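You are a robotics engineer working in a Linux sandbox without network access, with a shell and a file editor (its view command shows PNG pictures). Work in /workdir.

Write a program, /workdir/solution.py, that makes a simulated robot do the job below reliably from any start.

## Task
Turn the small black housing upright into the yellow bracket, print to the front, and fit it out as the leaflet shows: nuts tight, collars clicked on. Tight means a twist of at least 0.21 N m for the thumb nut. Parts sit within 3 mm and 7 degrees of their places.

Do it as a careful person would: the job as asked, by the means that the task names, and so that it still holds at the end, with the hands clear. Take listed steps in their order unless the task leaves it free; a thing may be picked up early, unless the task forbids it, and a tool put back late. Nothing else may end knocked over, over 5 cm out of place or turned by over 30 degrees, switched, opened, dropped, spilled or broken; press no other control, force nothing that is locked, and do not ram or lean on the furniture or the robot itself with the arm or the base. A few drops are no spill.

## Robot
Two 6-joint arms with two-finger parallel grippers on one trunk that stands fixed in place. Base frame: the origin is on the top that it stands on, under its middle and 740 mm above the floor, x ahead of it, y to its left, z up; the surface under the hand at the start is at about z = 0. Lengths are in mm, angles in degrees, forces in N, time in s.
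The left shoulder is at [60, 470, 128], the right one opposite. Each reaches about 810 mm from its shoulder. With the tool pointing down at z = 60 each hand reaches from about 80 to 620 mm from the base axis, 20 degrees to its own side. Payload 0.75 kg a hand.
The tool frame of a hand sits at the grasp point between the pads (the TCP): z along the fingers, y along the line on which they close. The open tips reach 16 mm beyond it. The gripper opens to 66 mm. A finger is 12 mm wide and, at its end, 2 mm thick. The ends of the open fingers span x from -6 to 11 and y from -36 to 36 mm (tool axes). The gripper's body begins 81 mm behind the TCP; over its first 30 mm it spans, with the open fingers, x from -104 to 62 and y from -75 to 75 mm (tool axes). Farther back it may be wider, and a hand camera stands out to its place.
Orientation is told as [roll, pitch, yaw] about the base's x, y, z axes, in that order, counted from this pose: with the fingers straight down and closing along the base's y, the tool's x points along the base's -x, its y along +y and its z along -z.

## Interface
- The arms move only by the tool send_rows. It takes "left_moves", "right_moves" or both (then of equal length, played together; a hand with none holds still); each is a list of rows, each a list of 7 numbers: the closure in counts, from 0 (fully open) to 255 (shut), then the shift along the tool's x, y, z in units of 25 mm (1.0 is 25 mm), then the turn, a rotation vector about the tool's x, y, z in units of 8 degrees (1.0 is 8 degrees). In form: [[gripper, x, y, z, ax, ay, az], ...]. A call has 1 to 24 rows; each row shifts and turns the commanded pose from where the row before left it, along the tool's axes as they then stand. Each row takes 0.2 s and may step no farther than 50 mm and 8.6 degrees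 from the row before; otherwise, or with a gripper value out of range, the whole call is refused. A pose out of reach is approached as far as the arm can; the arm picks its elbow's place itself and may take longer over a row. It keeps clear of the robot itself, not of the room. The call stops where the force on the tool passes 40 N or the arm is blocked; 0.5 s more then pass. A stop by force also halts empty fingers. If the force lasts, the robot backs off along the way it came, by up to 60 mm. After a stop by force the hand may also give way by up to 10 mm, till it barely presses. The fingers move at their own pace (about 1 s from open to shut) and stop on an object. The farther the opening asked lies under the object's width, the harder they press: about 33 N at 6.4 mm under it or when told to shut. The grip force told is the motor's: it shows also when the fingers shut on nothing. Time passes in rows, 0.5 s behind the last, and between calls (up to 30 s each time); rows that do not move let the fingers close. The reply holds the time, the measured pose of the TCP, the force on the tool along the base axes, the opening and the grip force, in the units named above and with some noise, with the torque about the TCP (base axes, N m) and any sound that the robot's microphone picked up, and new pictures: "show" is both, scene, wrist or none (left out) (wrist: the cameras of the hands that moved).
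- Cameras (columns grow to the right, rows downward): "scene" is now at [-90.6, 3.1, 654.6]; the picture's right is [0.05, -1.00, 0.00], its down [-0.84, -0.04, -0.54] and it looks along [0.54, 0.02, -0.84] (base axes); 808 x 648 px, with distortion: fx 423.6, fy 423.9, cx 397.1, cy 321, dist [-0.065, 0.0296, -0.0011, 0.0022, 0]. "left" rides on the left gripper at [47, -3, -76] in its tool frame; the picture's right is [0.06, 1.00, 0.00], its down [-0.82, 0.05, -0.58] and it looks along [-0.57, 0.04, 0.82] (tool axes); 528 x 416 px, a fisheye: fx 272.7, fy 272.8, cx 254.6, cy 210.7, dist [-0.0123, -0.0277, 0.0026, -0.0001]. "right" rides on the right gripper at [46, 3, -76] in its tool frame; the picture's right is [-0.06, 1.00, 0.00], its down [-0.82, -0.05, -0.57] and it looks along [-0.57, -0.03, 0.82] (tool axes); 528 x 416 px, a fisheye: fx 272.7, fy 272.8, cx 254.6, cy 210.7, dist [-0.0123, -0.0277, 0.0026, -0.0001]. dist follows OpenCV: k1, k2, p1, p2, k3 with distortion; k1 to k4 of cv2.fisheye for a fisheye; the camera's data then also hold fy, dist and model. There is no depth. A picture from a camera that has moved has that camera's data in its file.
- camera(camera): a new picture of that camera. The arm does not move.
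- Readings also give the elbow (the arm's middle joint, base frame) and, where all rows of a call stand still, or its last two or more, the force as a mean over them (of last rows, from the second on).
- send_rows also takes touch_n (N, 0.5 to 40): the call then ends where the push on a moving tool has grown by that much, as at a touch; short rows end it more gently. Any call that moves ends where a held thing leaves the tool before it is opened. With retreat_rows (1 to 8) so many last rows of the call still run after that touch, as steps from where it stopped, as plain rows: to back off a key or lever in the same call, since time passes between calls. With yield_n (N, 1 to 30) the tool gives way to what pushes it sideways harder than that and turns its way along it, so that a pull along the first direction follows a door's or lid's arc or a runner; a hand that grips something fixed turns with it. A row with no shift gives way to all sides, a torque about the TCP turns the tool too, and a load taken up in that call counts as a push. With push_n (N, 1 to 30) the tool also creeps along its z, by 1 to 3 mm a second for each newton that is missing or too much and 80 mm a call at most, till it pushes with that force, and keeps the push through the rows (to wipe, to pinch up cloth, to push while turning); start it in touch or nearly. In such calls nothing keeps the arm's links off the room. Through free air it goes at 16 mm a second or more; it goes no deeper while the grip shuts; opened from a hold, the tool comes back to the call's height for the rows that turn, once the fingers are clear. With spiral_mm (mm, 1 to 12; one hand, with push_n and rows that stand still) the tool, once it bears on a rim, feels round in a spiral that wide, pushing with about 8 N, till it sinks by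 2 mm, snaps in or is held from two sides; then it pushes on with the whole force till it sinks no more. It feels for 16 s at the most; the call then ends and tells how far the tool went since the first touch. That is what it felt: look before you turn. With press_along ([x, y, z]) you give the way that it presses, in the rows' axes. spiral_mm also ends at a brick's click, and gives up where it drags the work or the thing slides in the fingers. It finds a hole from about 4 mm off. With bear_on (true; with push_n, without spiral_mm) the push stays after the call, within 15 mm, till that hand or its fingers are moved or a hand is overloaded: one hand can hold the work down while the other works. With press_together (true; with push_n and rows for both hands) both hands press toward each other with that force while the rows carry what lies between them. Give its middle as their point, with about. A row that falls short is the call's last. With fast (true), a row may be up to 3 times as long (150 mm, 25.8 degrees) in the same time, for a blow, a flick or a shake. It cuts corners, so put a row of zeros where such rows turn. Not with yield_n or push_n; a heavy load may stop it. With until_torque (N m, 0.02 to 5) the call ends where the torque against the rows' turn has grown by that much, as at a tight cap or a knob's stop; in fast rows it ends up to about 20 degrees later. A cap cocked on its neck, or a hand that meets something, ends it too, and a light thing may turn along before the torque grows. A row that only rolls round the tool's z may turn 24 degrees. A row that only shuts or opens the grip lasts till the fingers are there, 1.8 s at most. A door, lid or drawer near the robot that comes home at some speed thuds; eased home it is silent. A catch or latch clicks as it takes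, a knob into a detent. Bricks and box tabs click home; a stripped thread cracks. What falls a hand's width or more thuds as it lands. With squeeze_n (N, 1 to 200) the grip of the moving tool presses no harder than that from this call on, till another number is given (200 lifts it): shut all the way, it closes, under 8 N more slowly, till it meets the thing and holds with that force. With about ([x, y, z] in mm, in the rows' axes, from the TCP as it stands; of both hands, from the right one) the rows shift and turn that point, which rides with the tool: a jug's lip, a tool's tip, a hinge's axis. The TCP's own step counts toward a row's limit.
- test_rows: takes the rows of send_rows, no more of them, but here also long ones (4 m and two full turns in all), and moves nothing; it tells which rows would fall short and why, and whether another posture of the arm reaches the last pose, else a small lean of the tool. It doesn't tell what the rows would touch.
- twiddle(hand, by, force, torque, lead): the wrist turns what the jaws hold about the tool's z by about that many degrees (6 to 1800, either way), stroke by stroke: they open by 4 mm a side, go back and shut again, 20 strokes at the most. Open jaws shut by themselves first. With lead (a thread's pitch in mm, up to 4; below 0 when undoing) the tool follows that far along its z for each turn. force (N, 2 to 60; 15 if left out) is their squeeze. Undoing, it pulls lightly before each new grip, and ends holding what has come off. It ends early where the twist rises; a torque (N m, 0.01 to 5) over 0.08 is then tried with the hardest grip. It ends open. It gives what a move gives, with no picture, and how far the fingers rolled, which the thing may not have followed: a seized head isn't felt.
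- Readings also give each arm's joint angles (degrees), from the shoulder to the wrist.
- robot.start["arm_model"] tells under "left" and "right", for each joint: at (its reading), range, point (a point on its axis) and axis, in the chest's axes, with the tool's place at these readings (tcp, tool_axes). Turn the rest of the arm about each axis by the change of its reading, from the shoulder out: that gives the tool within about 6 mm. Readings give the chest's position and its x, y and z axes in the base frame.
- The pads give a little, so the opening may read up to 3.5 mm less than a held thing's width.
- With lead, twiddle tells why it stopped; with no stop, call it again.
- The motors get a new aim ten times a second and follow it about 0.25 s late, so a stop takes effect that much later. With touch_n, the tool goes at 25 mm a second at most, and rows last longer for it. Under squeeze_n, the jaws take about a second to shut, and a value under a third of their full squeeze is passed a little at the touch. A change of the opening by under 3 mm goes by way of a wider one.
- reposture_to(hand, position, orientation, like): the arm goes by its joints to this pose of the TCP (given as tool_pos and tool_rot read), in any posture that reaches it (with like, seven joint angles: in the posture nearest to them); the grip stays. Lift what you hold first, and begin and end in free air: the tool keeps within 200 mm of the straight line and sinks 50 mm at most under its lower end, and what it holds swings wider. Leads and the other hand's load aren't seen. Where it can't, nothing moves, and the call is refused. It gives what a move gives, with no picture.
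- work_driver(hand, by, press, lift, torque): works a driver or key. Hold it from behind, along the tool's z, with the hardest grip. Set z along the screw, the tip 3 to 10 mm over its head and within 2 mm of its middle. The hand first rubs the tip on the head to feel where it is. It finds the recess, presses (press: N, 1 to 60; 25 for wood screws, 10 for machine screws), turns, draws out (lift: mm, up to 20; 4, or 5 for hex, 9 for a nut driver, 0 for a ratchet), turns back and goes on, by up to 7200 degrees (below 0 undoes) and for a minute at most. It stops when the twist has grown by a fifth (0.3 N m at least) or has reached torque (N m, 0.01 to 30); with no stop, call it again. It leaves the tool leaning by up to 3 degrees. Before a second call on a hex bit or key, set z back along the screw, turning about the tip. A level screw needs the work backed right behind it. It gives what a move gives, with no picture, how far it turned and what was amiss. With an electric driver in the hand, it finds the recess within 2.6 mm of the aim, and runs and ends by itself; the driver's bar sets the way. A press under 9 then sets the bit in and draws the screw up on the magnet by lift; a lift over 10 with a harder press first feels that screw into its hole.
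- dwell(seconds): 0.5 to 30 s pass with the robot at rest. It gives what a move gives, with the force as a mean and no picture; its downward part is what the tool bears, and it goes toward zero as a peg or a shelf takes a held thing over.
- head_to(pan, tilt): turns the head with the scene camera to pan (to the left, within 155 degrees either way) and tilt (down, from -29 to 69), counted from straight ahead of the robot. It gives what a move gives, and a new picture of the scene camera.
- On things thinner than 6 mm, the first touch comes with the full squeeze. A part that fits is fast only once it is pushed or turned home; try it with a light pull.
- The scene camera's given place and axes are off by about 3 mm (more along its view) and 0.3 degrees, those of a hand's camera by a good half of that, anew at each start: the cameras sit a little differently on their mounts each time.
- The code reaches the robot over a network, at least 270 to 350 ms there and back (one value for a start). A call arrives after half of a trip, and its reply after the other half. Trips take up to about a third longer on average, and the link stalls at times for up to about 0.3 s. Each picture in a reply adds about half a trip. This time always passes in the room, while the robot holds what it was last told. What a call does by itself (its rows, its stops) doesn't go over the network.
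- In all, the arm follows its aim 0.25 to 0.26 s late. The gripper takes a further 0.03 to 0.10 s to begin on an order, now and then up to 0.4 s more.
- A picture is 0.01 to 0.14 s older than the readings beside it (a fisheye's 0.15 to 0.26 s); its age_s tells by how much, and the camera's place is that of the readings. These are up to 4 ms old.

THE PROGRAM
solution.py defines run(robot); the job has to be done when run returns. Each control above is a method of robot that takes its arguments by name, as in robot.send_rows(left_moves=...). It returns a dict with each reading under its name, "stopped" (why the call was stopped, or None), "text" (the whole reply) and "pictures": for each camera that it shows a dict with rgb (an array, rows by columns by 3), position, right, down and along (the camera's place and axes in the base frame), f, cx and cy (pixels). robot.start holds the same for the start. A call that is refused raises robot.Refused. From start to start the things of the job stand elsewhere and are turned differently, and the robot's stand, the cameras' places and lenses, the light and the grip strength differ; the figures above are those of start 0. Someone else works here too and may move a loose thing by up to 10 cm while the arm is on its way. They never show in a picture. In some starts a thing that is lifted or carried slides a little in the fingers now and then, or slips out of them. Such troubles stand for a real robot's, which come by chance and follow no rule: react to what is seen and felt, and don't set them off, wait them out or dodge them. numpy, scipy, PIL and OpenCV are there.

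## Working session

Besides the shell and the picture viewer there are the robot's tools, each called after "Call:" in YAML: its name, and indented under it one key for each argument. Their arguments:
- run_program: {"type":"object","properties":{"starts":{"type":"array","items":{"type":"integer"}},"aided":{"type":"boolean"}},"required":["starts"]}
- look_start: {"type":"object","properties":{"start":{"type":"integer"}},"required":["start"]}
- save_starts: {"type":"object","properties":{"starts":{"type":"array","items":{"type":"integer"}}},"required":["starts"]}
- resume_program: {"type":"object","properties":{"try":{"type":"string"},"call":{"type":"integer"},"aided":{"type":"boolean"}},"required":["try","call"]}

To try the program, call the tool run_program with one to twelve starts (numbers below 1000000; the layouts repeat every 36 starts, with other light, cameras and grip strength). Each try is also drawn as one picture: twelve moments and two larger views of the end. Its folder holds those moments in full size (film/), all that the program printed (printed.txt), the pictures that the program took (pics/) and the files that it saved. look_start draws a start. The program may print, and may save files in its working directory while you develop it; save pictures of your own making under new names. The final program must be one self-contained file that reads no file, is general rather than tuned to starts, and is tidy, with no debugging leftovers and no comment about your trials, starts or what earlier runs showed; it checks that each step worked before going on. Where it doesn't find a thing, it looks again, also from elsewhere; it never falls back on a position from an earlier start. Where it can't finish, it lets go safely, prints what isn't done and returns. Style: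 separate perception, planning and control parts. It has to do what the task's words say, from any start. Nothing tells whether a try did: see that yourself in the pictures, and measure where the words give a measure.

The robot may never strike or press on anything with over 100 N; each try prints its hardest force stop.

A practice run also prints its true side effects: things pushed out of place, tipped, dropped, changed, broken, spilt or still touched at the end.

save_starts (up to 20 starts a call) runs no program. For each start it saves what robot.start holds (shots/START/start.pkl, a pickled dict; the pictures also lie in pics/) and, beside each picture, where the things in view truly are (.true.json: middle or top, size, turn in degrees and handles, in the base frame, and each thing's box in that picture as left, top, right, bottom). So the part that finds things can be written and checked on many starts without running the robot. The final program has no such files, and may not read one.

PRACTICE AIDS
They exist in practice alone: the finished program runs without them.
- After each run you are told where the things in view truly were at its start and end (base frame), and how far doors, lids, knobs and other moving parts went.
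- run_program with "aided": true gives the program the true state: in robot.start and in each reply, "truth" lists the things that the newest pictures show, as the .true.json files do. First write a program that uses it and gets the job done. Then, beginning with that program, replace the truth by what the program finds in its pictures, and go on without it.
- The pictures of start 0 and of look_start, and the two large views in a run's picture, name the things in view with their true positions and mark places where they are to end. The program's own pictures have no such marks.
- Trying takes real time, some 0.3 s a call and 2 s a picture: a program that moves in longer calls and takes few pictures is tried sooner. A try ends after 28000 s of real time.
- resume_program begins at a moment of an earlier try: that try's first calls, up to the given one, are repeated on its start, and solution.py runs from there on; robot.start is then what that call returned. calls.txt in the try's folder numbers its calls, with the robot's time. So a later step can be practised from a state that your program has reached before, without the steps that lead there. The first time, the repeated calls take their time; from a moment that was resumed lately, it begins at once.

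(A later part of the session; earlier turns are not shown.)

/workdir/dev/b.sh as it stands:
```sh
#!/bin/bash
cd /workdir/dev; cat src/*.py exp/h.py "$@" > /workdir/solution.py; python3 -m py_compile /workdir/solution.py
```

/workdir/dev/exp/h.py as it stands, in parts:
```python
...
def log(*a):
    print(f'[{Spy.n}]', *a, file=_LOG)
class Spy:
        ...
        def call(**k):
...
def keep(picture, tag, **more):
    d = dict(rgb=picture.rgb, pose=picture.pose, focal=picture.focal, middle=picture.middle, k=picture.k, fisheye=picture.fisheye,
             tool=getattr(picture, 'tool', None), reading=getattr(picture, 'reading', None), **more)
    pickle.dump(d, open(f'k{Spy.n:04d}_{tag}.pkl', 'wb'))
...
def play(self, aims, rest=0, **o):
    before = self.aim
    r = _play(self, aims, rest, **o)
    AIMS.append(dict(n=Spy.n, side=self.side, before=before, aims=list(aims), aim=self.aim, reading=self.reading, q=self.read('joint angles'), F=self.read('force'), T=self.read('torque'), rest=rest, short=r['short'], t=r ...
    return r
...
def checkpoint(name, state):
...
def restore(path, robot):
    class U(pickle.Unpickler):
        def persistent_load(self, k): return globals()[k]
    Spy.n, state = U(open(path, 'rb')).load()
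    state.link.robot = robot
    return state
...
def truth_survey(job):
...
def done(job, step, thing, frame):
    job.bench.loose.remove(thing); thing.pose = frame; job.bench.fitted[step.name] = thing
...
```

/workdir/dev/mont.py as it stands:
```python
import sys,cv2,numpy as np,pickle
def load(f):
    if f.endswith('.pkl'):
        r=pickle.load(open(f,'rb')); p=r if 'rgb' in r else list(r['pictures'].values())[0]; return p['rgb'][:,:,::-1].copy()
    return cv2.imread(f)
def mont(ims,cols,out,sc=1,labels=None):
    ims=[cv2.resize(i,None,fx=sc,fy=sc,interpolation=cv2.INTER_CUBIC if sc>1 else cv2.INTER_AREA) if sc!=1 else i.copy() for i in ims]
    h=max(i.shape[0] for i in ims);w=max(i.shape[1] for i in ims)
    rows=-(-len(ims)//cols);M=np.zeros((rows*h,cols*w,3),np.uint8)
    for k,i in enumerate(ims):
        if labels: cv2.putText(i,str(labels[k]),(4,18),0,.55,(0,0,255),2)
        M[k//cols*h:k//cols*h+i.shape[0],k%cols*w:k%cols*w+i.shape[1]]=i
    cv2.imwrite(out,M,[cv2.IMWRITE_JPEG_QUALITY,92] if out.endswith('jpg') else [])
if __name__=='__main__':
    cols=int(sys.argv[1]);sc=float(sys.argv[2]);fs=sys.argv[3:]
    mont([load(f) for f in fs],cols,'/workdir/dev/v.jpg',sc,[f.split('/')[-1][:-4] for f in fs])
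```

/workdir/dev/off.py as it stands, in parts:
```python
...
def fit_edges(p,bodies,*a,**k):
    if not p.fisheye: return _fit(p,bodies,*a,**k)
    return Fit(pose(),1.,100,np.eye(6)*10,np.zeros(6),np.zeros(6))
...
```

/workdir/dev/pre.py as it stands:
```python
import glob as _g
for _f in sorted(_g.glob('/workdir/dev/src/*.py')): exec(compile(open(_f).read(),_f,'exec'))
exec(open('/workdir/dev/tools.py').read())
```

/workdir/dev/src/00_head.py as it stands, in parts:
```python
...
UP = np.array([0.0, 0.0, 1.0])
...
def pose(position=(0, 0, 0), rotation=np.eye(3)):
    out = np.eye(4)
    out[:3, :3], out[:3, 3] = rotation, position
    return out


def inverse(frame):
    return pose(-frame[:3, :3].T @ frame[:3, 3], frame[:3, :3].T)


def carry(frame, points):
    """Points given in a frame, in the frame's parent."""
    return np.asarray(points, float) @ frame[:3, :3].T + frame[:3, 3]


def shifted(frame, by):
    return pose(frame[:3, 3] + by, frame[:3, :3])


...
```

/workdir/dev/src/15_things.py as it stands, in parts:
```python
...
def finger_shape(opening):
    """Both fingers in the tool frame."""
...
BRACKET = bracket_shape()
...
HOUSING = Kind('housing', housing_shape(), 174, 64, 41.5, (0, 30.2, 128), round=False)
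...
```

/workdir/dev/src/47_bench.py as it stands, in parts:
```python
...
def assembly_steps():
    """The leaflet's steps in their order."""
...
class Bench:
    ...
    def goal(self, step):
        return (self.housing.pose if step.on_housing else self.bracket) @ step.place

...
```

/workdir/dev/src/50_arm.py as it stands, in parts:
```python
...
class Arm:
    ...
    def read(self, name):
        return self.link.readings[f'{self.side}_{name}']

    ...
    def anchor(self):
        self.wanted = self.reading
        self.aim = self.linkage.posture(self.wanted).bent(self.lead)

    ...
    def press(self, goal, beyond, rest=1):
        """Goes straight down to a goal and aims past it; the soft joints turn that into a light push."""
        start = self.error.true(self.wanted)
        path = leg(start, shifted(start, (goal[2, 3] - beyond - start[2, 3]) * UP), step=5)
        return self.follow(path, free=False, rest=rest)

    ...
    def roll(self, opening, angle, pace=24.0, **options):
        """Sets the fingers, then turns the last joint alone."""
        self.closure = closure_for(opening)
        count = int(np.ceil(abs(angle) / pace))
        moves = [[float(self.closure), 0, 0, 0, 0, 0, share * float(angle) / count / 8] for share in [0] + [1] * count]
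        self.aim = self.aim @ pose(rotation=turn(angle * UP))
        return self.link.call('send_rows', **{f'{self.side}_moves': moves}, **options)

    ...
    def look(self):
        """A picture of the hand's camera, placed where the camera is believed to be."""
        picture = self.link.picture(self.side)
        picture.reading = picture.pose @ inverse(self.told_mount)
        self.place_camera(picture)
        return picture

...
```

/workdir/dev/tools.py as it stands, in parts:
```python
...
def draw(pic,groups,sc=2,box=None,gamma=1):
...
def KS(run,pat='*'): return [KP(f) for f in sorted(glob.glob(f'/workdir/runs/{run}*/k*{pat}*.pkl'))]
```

View /workdir/dev/v.jpg

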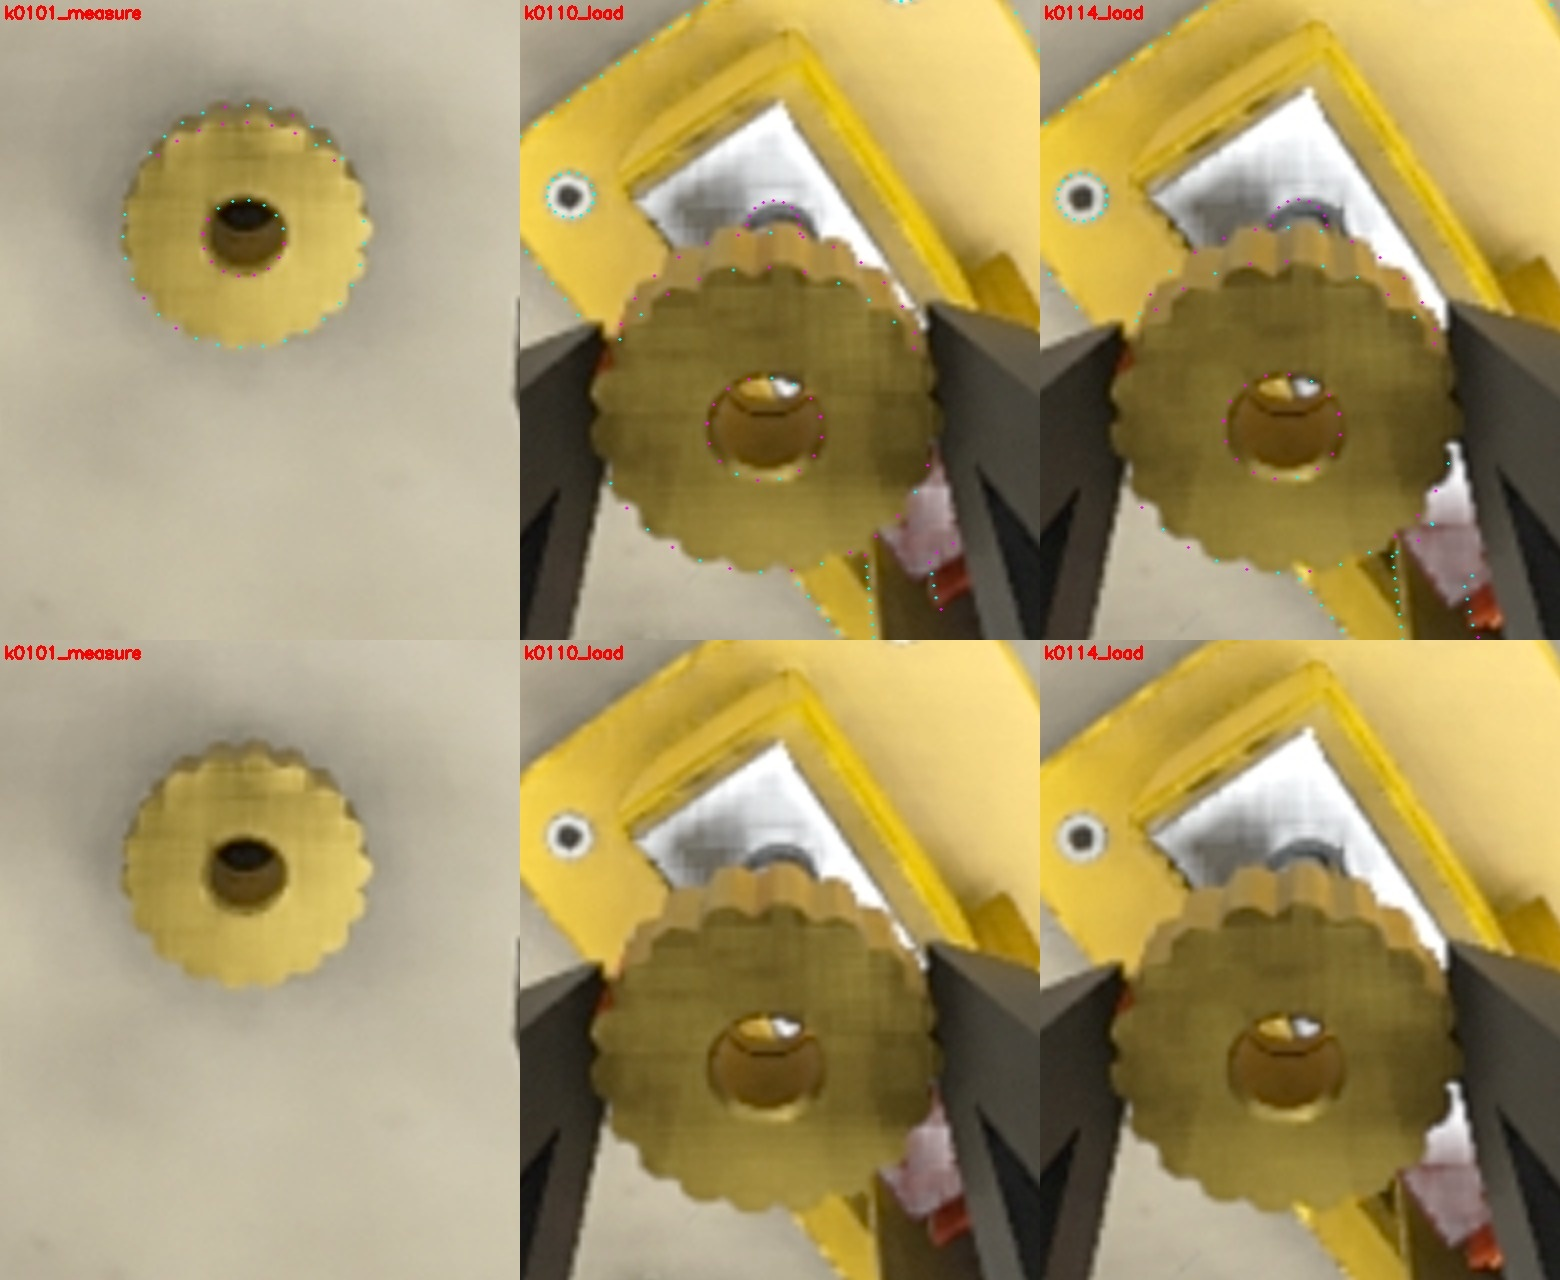

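```bash
cd /workdir/dev; cat >> exp/h.py <<'E'
def st(arm, tag, stud):
    log(tag, 'tip', carry(arm.tool, [0, 0, 16]) - stud, 'q6', arm.read('joint angles')[-1], 'F', arm.read('force'), 'T', arm.read('torque'), 'w', arm.opening, arm.read('grip_force'), 't', arm.link.readings['t'])
E
cat > exp/x8.py <<'E'
def experiment(robot):
    job = restore('/workdir/runs/013_start0/cp_right_thumb_nut_over.pkl', robot); steps = assembly_steps()
    step = steps[3]; arm = job.arms['right']; thing = arm.held; goal = job.bench.goal(step)
    stud = goal[:3, 3] * [1, 1, 0]
    tool = shifted(arm.tool, -13.7 * UP)
    st(arm, 'over', stud)
    arm.press(tool, -6); st(arm, 'touch', stud)
    arm.play([], rest=3, push_n=5, spiral_mm=4); st(arm, 'spiral', stud)
    arm.play([], rest=2); st(arm, 'after', stud)
    keep(arm.look(), 'nuton'); truth_survey(job)
    if carry(arm.tool, [0, 0, 16])[2] > 90: return
    arm.anchor()
    arm.held = None; done(job, step, thing, goal)
    checkpoint('nut_on', job)
    arm.roll(42, -90 - arm.read('joint angles')[-1]); st(arm, 'back', stud)
    for k in range(16):
        r = arm.roll(0, 168, until_torque=0.15, squeeze_n=12); st(arm, f'turned {k}', stud)
        if r['stopped'] or 'torque' in r['text'].split('head pan')[-1] or arm.opening < 20: break
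        arm.roll(42, -168)
        if k in (0, 5): truth_survey(job)
    checkpoint('snug', job)
    job.link.call('dwell', seconds=0.5); st(arm, 'dwell', stud)
    truth_survey(job); keep(arm.look(), 'snug')
E
./b.sh exp/x8.py
```

```text
(no output)
```

Call:
resume_program:
  try: "013_start0"
  call: 116
  aided: true

```text
start 0: the program ran to its end; ended at 272 s after 30 calls; force stops 0; side effects: guide nut1 is still touched; picture: runs/014_start0/film.png
truly, at the start (base frame, mm): small black housing middle [348.0, 332.0, 19.0], turned -86.0 degrees; green spring middle [472.0, 182.0, 23.0], turned 52.0 degrees; white slider middle [194.0, 165.0, 7.0], turned -53.0 degrees; toe clamp middle [397.0, 63.0, 6.0], turned 110.0 degrees; grey hose spout middle [182.0, -120.0, 25.0], turned -46.0 degrees; toe clamp middle [527.0, -281.0, 6.0], turned 19.0 degrees; grey hose spout middle [464.0, 91.0, 25.0], turned 99.0 degrees; thumb nut middle [181.0, -223.0, 8.0], turned 100.0 degrees; orange collar middle [346.0, -143.0, 10.0], turned -87.0 degrees; thumb nut middle [270.0, -254.0, 8.0], turned 48.0 degrees; orange collar middle [297.0, -338.0, 10.0], turned -133.0 degrees; leaflet middle [611.0, 41.0, 133.0], turned -89.0 degrees
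truly, at the end (base frame, mm): small black housing middle [305.0, 50.0, 99.0], turned -90.0 degrees; green spring middle [472.0, 182.0, 23.0], turned 52.0 degrees; white slider middle [194.0, 165.0, 7.0], turned -53.0 degrees; toe clamp middle [397.0, 63.0, 6.0], turned 110.0 degrees; grey hose spout middle [182.0, -120.0, 25.0], turned -46.0 degrees; toe clamp middle [306.0, -37.0, 70.0], turned -90.0 degrees; grey hose spout middle [464.0, 91.0, 25.0], turned 99.0 degrees; thumb nut middle [181.0, -223.0, 8.0], turned 100.0 degrees; orange collar middle [346.0, -143.0, 10.0], turned -87.0 degrees; thumb nut middle [305.0, -55.0, 83.0], turned -29.0 degrees; orange collar middle [297.0, -338.0, 10.0], turned -133.0 degrees; leaflet middle [611.0, 41.0, 133.0], turned -89.0 degrees
```

```bash
cd /workdir/runs/014_start0; cut -c1-350 log.txt | grep -v "'squeeze_n': 12} $" | head -50
```

```text
[116] over tip [ 0.6  1.5 97.6] q6 -1.5 F [-1.1, -1.7, 0.0] T [-0.11, 0.02, -0.02] w 28.7 32.9 t 191.7
[117] touch tip [ 1.3  3.4 93.2] q6 -1.1 F [0.9, 2.5, 11.7] T [-0.18, 0.1, 0.0] w 28.9 33.1 t 192.7
[118]     send_rows {'push_n': 5, 'spiral_mm': 4} stopped in row 3 (right hand): it sank and bears again, or is held from two sides; the commanded pose is now the measured one the right tool went since the first touch: [-0.7, -1.6, -7.2] stopped in row 3 (right hand): it sank and bears again, or is held from two sides; the commanded pose is now the
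[118] spiral tip [ 0.8  1.9 86.1] q6 -1.1 F [-1.1, -1.2, -0.8] T [0.09, -0.11, -0.02] w 28.9 33.1 t 199.5
[119] after tip [ 0.8  2.  86.4] q6 -1.1 F [-0.6, -0.4, -2.5] T [0.15, -0.07, 0.02] w 28.9 33.1 t 200.8
[121] TRUTH [('ousing', [305.0, 50.0, 99.0], -90.0, 0), (' clamp', [305.0, -37.0, 69.0], -90.0, 9), ('mb nut', [306.0, -53.0, 91.0], 61.0, 16)]
[121] CHECKPOINT nut_on
[122] back tip [ 1.2  1.7 86.6] q6 -89.5 F [1.6, 2.5, 0.9] T [-0.01, -0.02, 0.0] w 41.9 0.0 t 204.5
[123] turned 0 tip [ 3.8 -1.6 85.5] q6 77.7 F [-0.2, -4.5, -0.4] T [-0.1, -0.04, 0.01] w 29.1 9.9 t 208.2
[125] TRUTH [('ousing', [305.0, 50.0, 99.0], -90.0, 0), (' clamp', [305.0, -37.0, 69.0], -90.0, 9), ('mb nut', [305.0, -55.0, 88.0], -97.0, 0)]
[126] turned 1 tip [ 1.1 -1.2 85.5] q6 77.0 F [-1.4, -5.4, 6.8] T [-0.1, 0.11, 0.09] w 29.2 10.3 t 215.0
[128] turned 2 tip [ 2.  -1.5 85.1] q6 77.2 F [-2.0, -7.4, 2.1] T [0.04, 0.02, 0.07] w 28.8 9.6 t 221.6
[130] turned 3 tip [ 1.  -1.1 85.5] q6 77.3 F [-3.9, -8.9, 0.6] T [0.01, 0.02, 0.04] w 29.4 9.7 t 227.9
[132] turned 4 tip [ 0.3 -1.  85.6] q6 77.8 F [-3.3, -5.6, 0.1] T [-0.09, 0.01, 0.05] w 29.2 10.4 t 235.2
[134] turned 5 tip [ 3.5 -1.8 85.8] q6 77.1 F [-0.9, -7.5, 2.5] T [-0.04, 0.06, 0.08] w 29.2 9.8 t 241.5
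[136] TRUTH [('ousing', [305.0, 50.0, 99.0], -90.0, 0), (' clamp', [305.0, -37.0, 69.0], -90.0, 9), ('mb nut', [305.0, -55.0, 85.0], 168.0, 0)]
[137] turned 6 tip [ 1.5 -1.3 85.7] q6 77.6 F [-2.3, -6.6, 0.7] T [-0.09, 0.07, 0.02] w 29.1 9.2 t 248.8
[139] turned 7 tip [ 3.8 -2.1 85.8] q6 77.6 F [-1.1, -4.6, 4.4] T [-0.07, 0.04, 0.04] w 28.5 9.8 t 256.1
[141] turned 8 tip [ 0.4 -1.1 85.5] q6 76.9 F [-3.1, -7.4, 0.4] T [-0.04, 0.06, 0.03] w 29.1 9.8 t 262.7
[143]     send_rows {'until_torque': 0.15, 'squeeze_n': 12} stopped in row 7 (right hand): the torque grew by the amount asked; the commanded pose is now the measured one stopped in row 7 (right hand): the torque grew by the amount asked; the commanded pose is now the measured one
[143] turned 9 tip [ 0.4  0.  85.2] q6 15.6 F [-1.9, -2.6, 0.6] T [0.07, -0.03, -0.01] w 28.9 10.3 t 269.5
[143] CHECKPOINT snug
[144]     dwell {'seconds': 0.5} 
[144] dwell tip [ 0.4  0.  85.2] q6 15.4 F [-0.6, 0.6, 4.2] T [-0.11, 0.06, 0.02] w 28.7 10.0 t 271.1
[145] TRUTH [('ousing', [305.0, 50.0, 99.0], -90.0, 0), (' clamp', [306.0, -37.0, 70.0], -90.0, 6), ('mb nut', [305.0, -55.0, 83.0], -29.0, 0)]
```

```bash
cd /workdir/dev; python3 - <<'E'
exec(open('/workdir/dev/pre.py').read())
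a=KS('014','nuton')[0]; b=KS('014','snug')[0]; s=KS('014','scene'); c=KS('012','tw')[-1]
f=lambda p,x,y,w,sc: cv2.resize((255*(p.rgb[y:y+w,x:x+w,::-1]/255)**.8).astype('uint8'),None,fx=sc,fy=sc,interpolation=cv2.INTER_CUBIC)
import cv2
fl=sorted(glob.glob('/workdir/runs/014_start0/film/*'));print(fl)
ims=[f(a,130,60,260,2),f(b,130,20,260,2),f(c,130,60,260,2)]+[cv2.resize(cv2.imread(x)[270:350,385:465],None,fx=6.5,fy=6.5,interpolation=cv2.INTER_CUBIC) for x in (fl[0],fl[1],fl[2])]
mont(ims,3,'v.jpg')
E
```

```text
['/workdir/runs/014_start0/film/00_161s.png', '/workdir/runs/014_start0/film/01_170s.png', '/workdir/runs/014_start0/film/02_179s.png', '/workdir/runs/014_start0/film/03_190s.png', '/workdir/runs/014_start0/film/04_201s.png', '/workdir/runs/014_start0/film/05_202s.png', '/workdir/runs/014_start0/film/06_224s.png', '/workdir/runs/014_start0/film/07_238s.png', '/workdir/runs/014_start0/film/08_245s.png', '/workdir/runs/014_start0/film/09_259s.png', '/workdir/runs/014_start0/film/10_271s.png', '/workdir/runs/014_start0/film/11_272s.png']
```

View /workdir/dev/v.jpg

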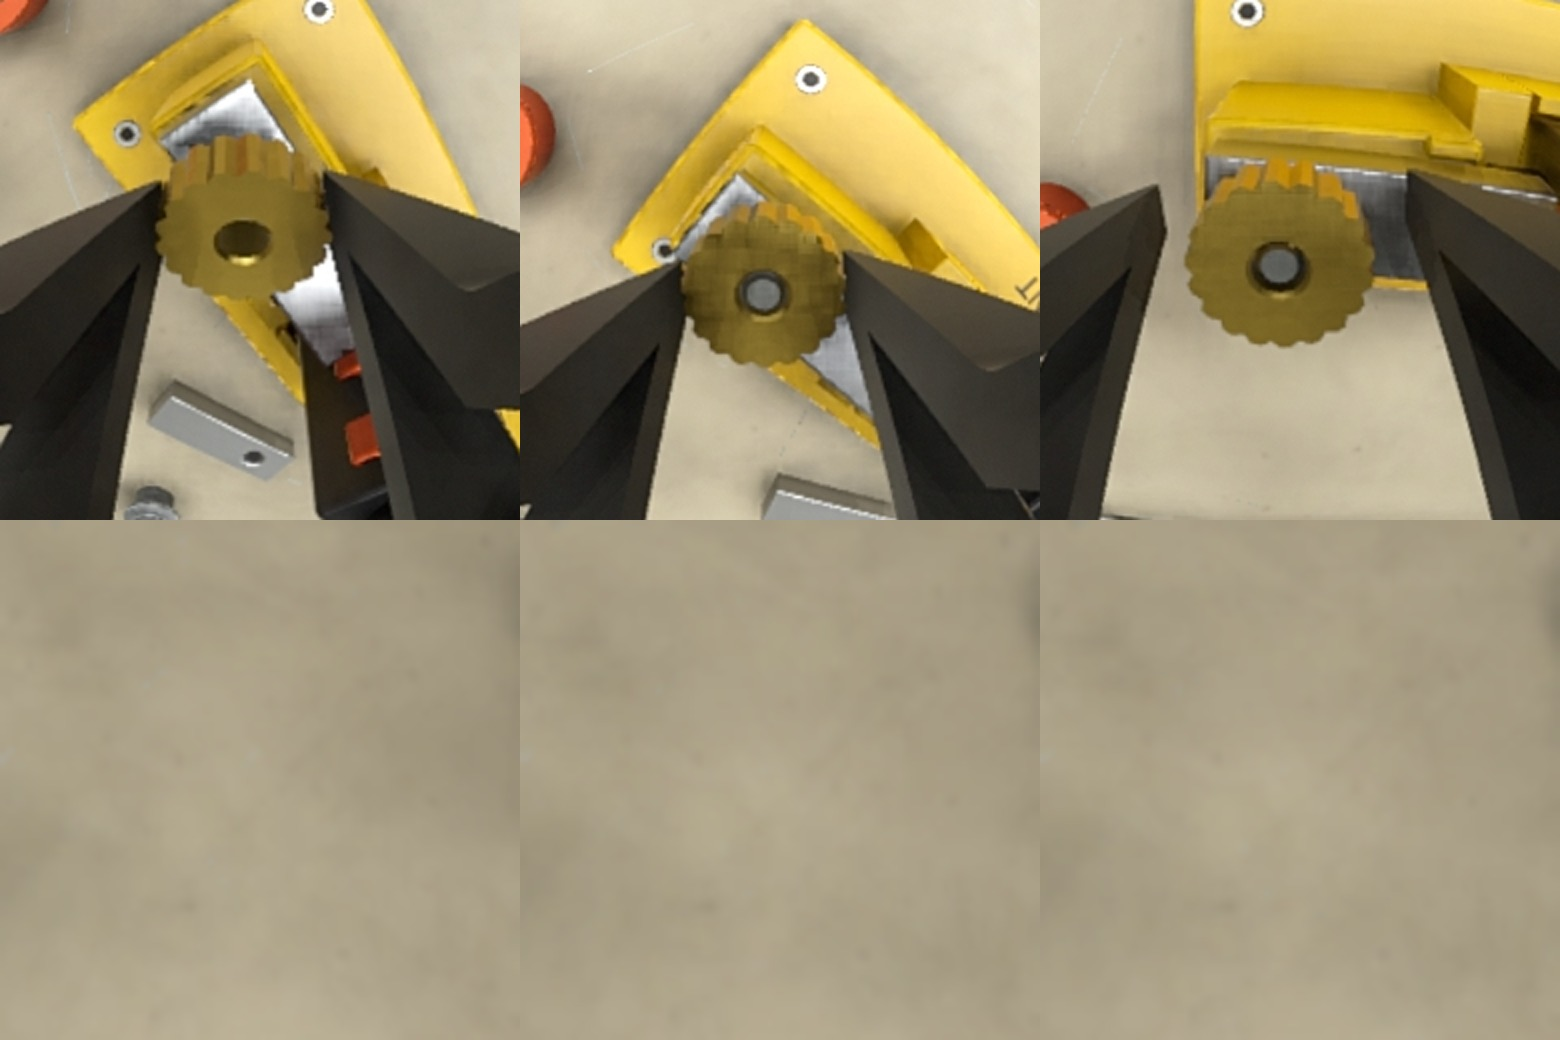

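```bash
cd /workdir/dev; python3 - <<'E'
import cv2,glob
from mont import mont
ims=[];L=[]
for r,idx in(('013',(3,4,5)),('014',(0,1,4)),('012',(3,4,5))):
    fl=sorted(glob.glob(f'/workdir/runs/{r}_start0/film/*'))
    for i in idx:
        im=cv2.imread(fl[i]); h,w=im.shape[:2]; s=w/808
        ims.append(cv2.resize(im[int(275*s):int(345*s),int(385*s):int(475*s)],(450,350),interpolation=cv2.INTER_CUBIC)); L.append(r+fl[i][-10:])
print(h,w)
mont(ims,3,'v.jpg',1,L)
E
```

```text
400 640
```

View /workdir/dev/v.jpg

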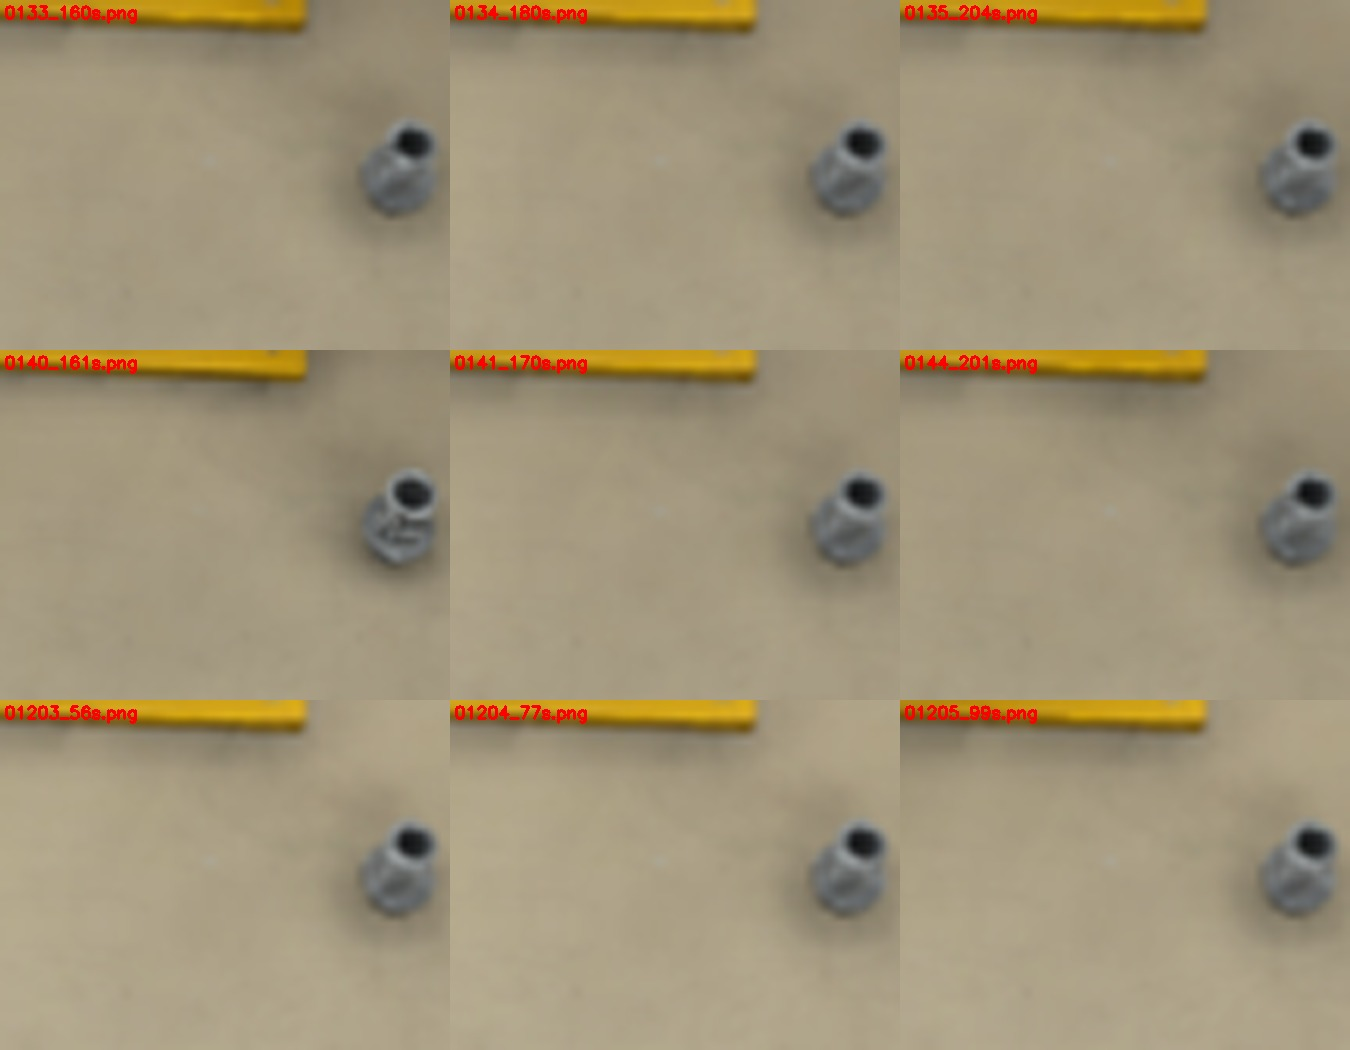

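```bash
cd /workdir/dev; python3 - <<'E'
import cv2,glob
from mont import mont
ims=[];L=[]
for r,idx in(('013',(3,4)),('014',(0,1)),('012',(7,8))):
    fl=sorted(glob.glob(f'/workdir/runs/{r}_start0/film/*'))
    for i in idx:
        im=cv2.imread(fl[i])
        ims.append(cv2.resize(im[165:220,300:375],(450,330),interpolation=cv2.INTER_CUBIC)); L.append(r+fl[i][-10:])
mont(ims,3,'v.jpg',1,L)
E
```

```text
(no output)
```

View /workdir/dev/v.jpg

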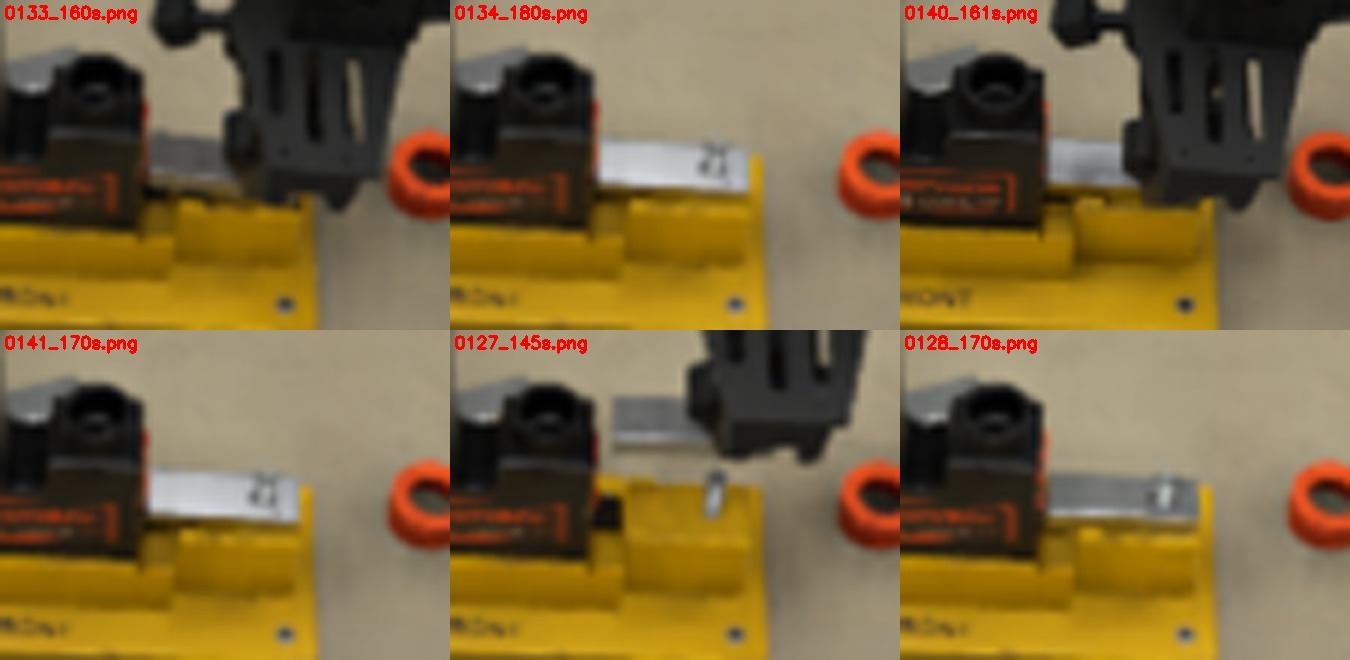

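```bash
cd /workdir/dev; cat > t15.py <<'E'
exec(open('/workdir/dev/pre.py').read())
B=KS('012','0110')[0].B
ims=[]
for run,pat,box in(('012','0121',(250,0,528,200)),('012','0124',(250,0,528,200)),('012','0095',(120,0,400,200)),('014','nuton',(200,190,480,390))):
    p=KS(run,pat)[0]
    F=[(finger_shape(45 if pat=='0121' else 66 if pat=='0124' else 22 if pat=='0095' else 29),p.tool)]
    H=B@pose([0,0,12])
    f=fit_edges(p,[(BRACKET,B)],F+[(HOUSING.shape,H)],p.tool[:3,3],[2,2,2,1,1,1],search=8); p.pose=inverse(f.motion)@p.pose
    g=fit_edges(p,[(HOUSING.shape,H)],F+[(BRACKET,B)],H[:3,3],[1,1,.1,.3,.3,1]); print(f.score,g.score,g.count,g.step)
    ims.append(draw(p,[([(BRACKET,B)],[(HOUSING.shape,H)]),([(HOUSING.shape,g.motion@H)],[(BRACKET,B)])],3,box,.6))
mont(ims,2,'v.jpg')
E
python3 t15.py
```

```text
0.5669915634585264 0.4686540908189792 72 [-0.24  0.18  0.   -0.05 -0.02  0.66]
0.6164550796801176 0.3373237981395776 65 [-0.11  0.33 -0.    0.03  0.01 -0.19]
0.6574995632985982 0.11714523933909972 58 [-0.63 -0.78 -0.    0.08 -0.07 -0.51]
0.7553547710523227 0.7037865937384369 63 [-0.1  -1.11 -0.02  0.18 -0.22 -0.01]
```

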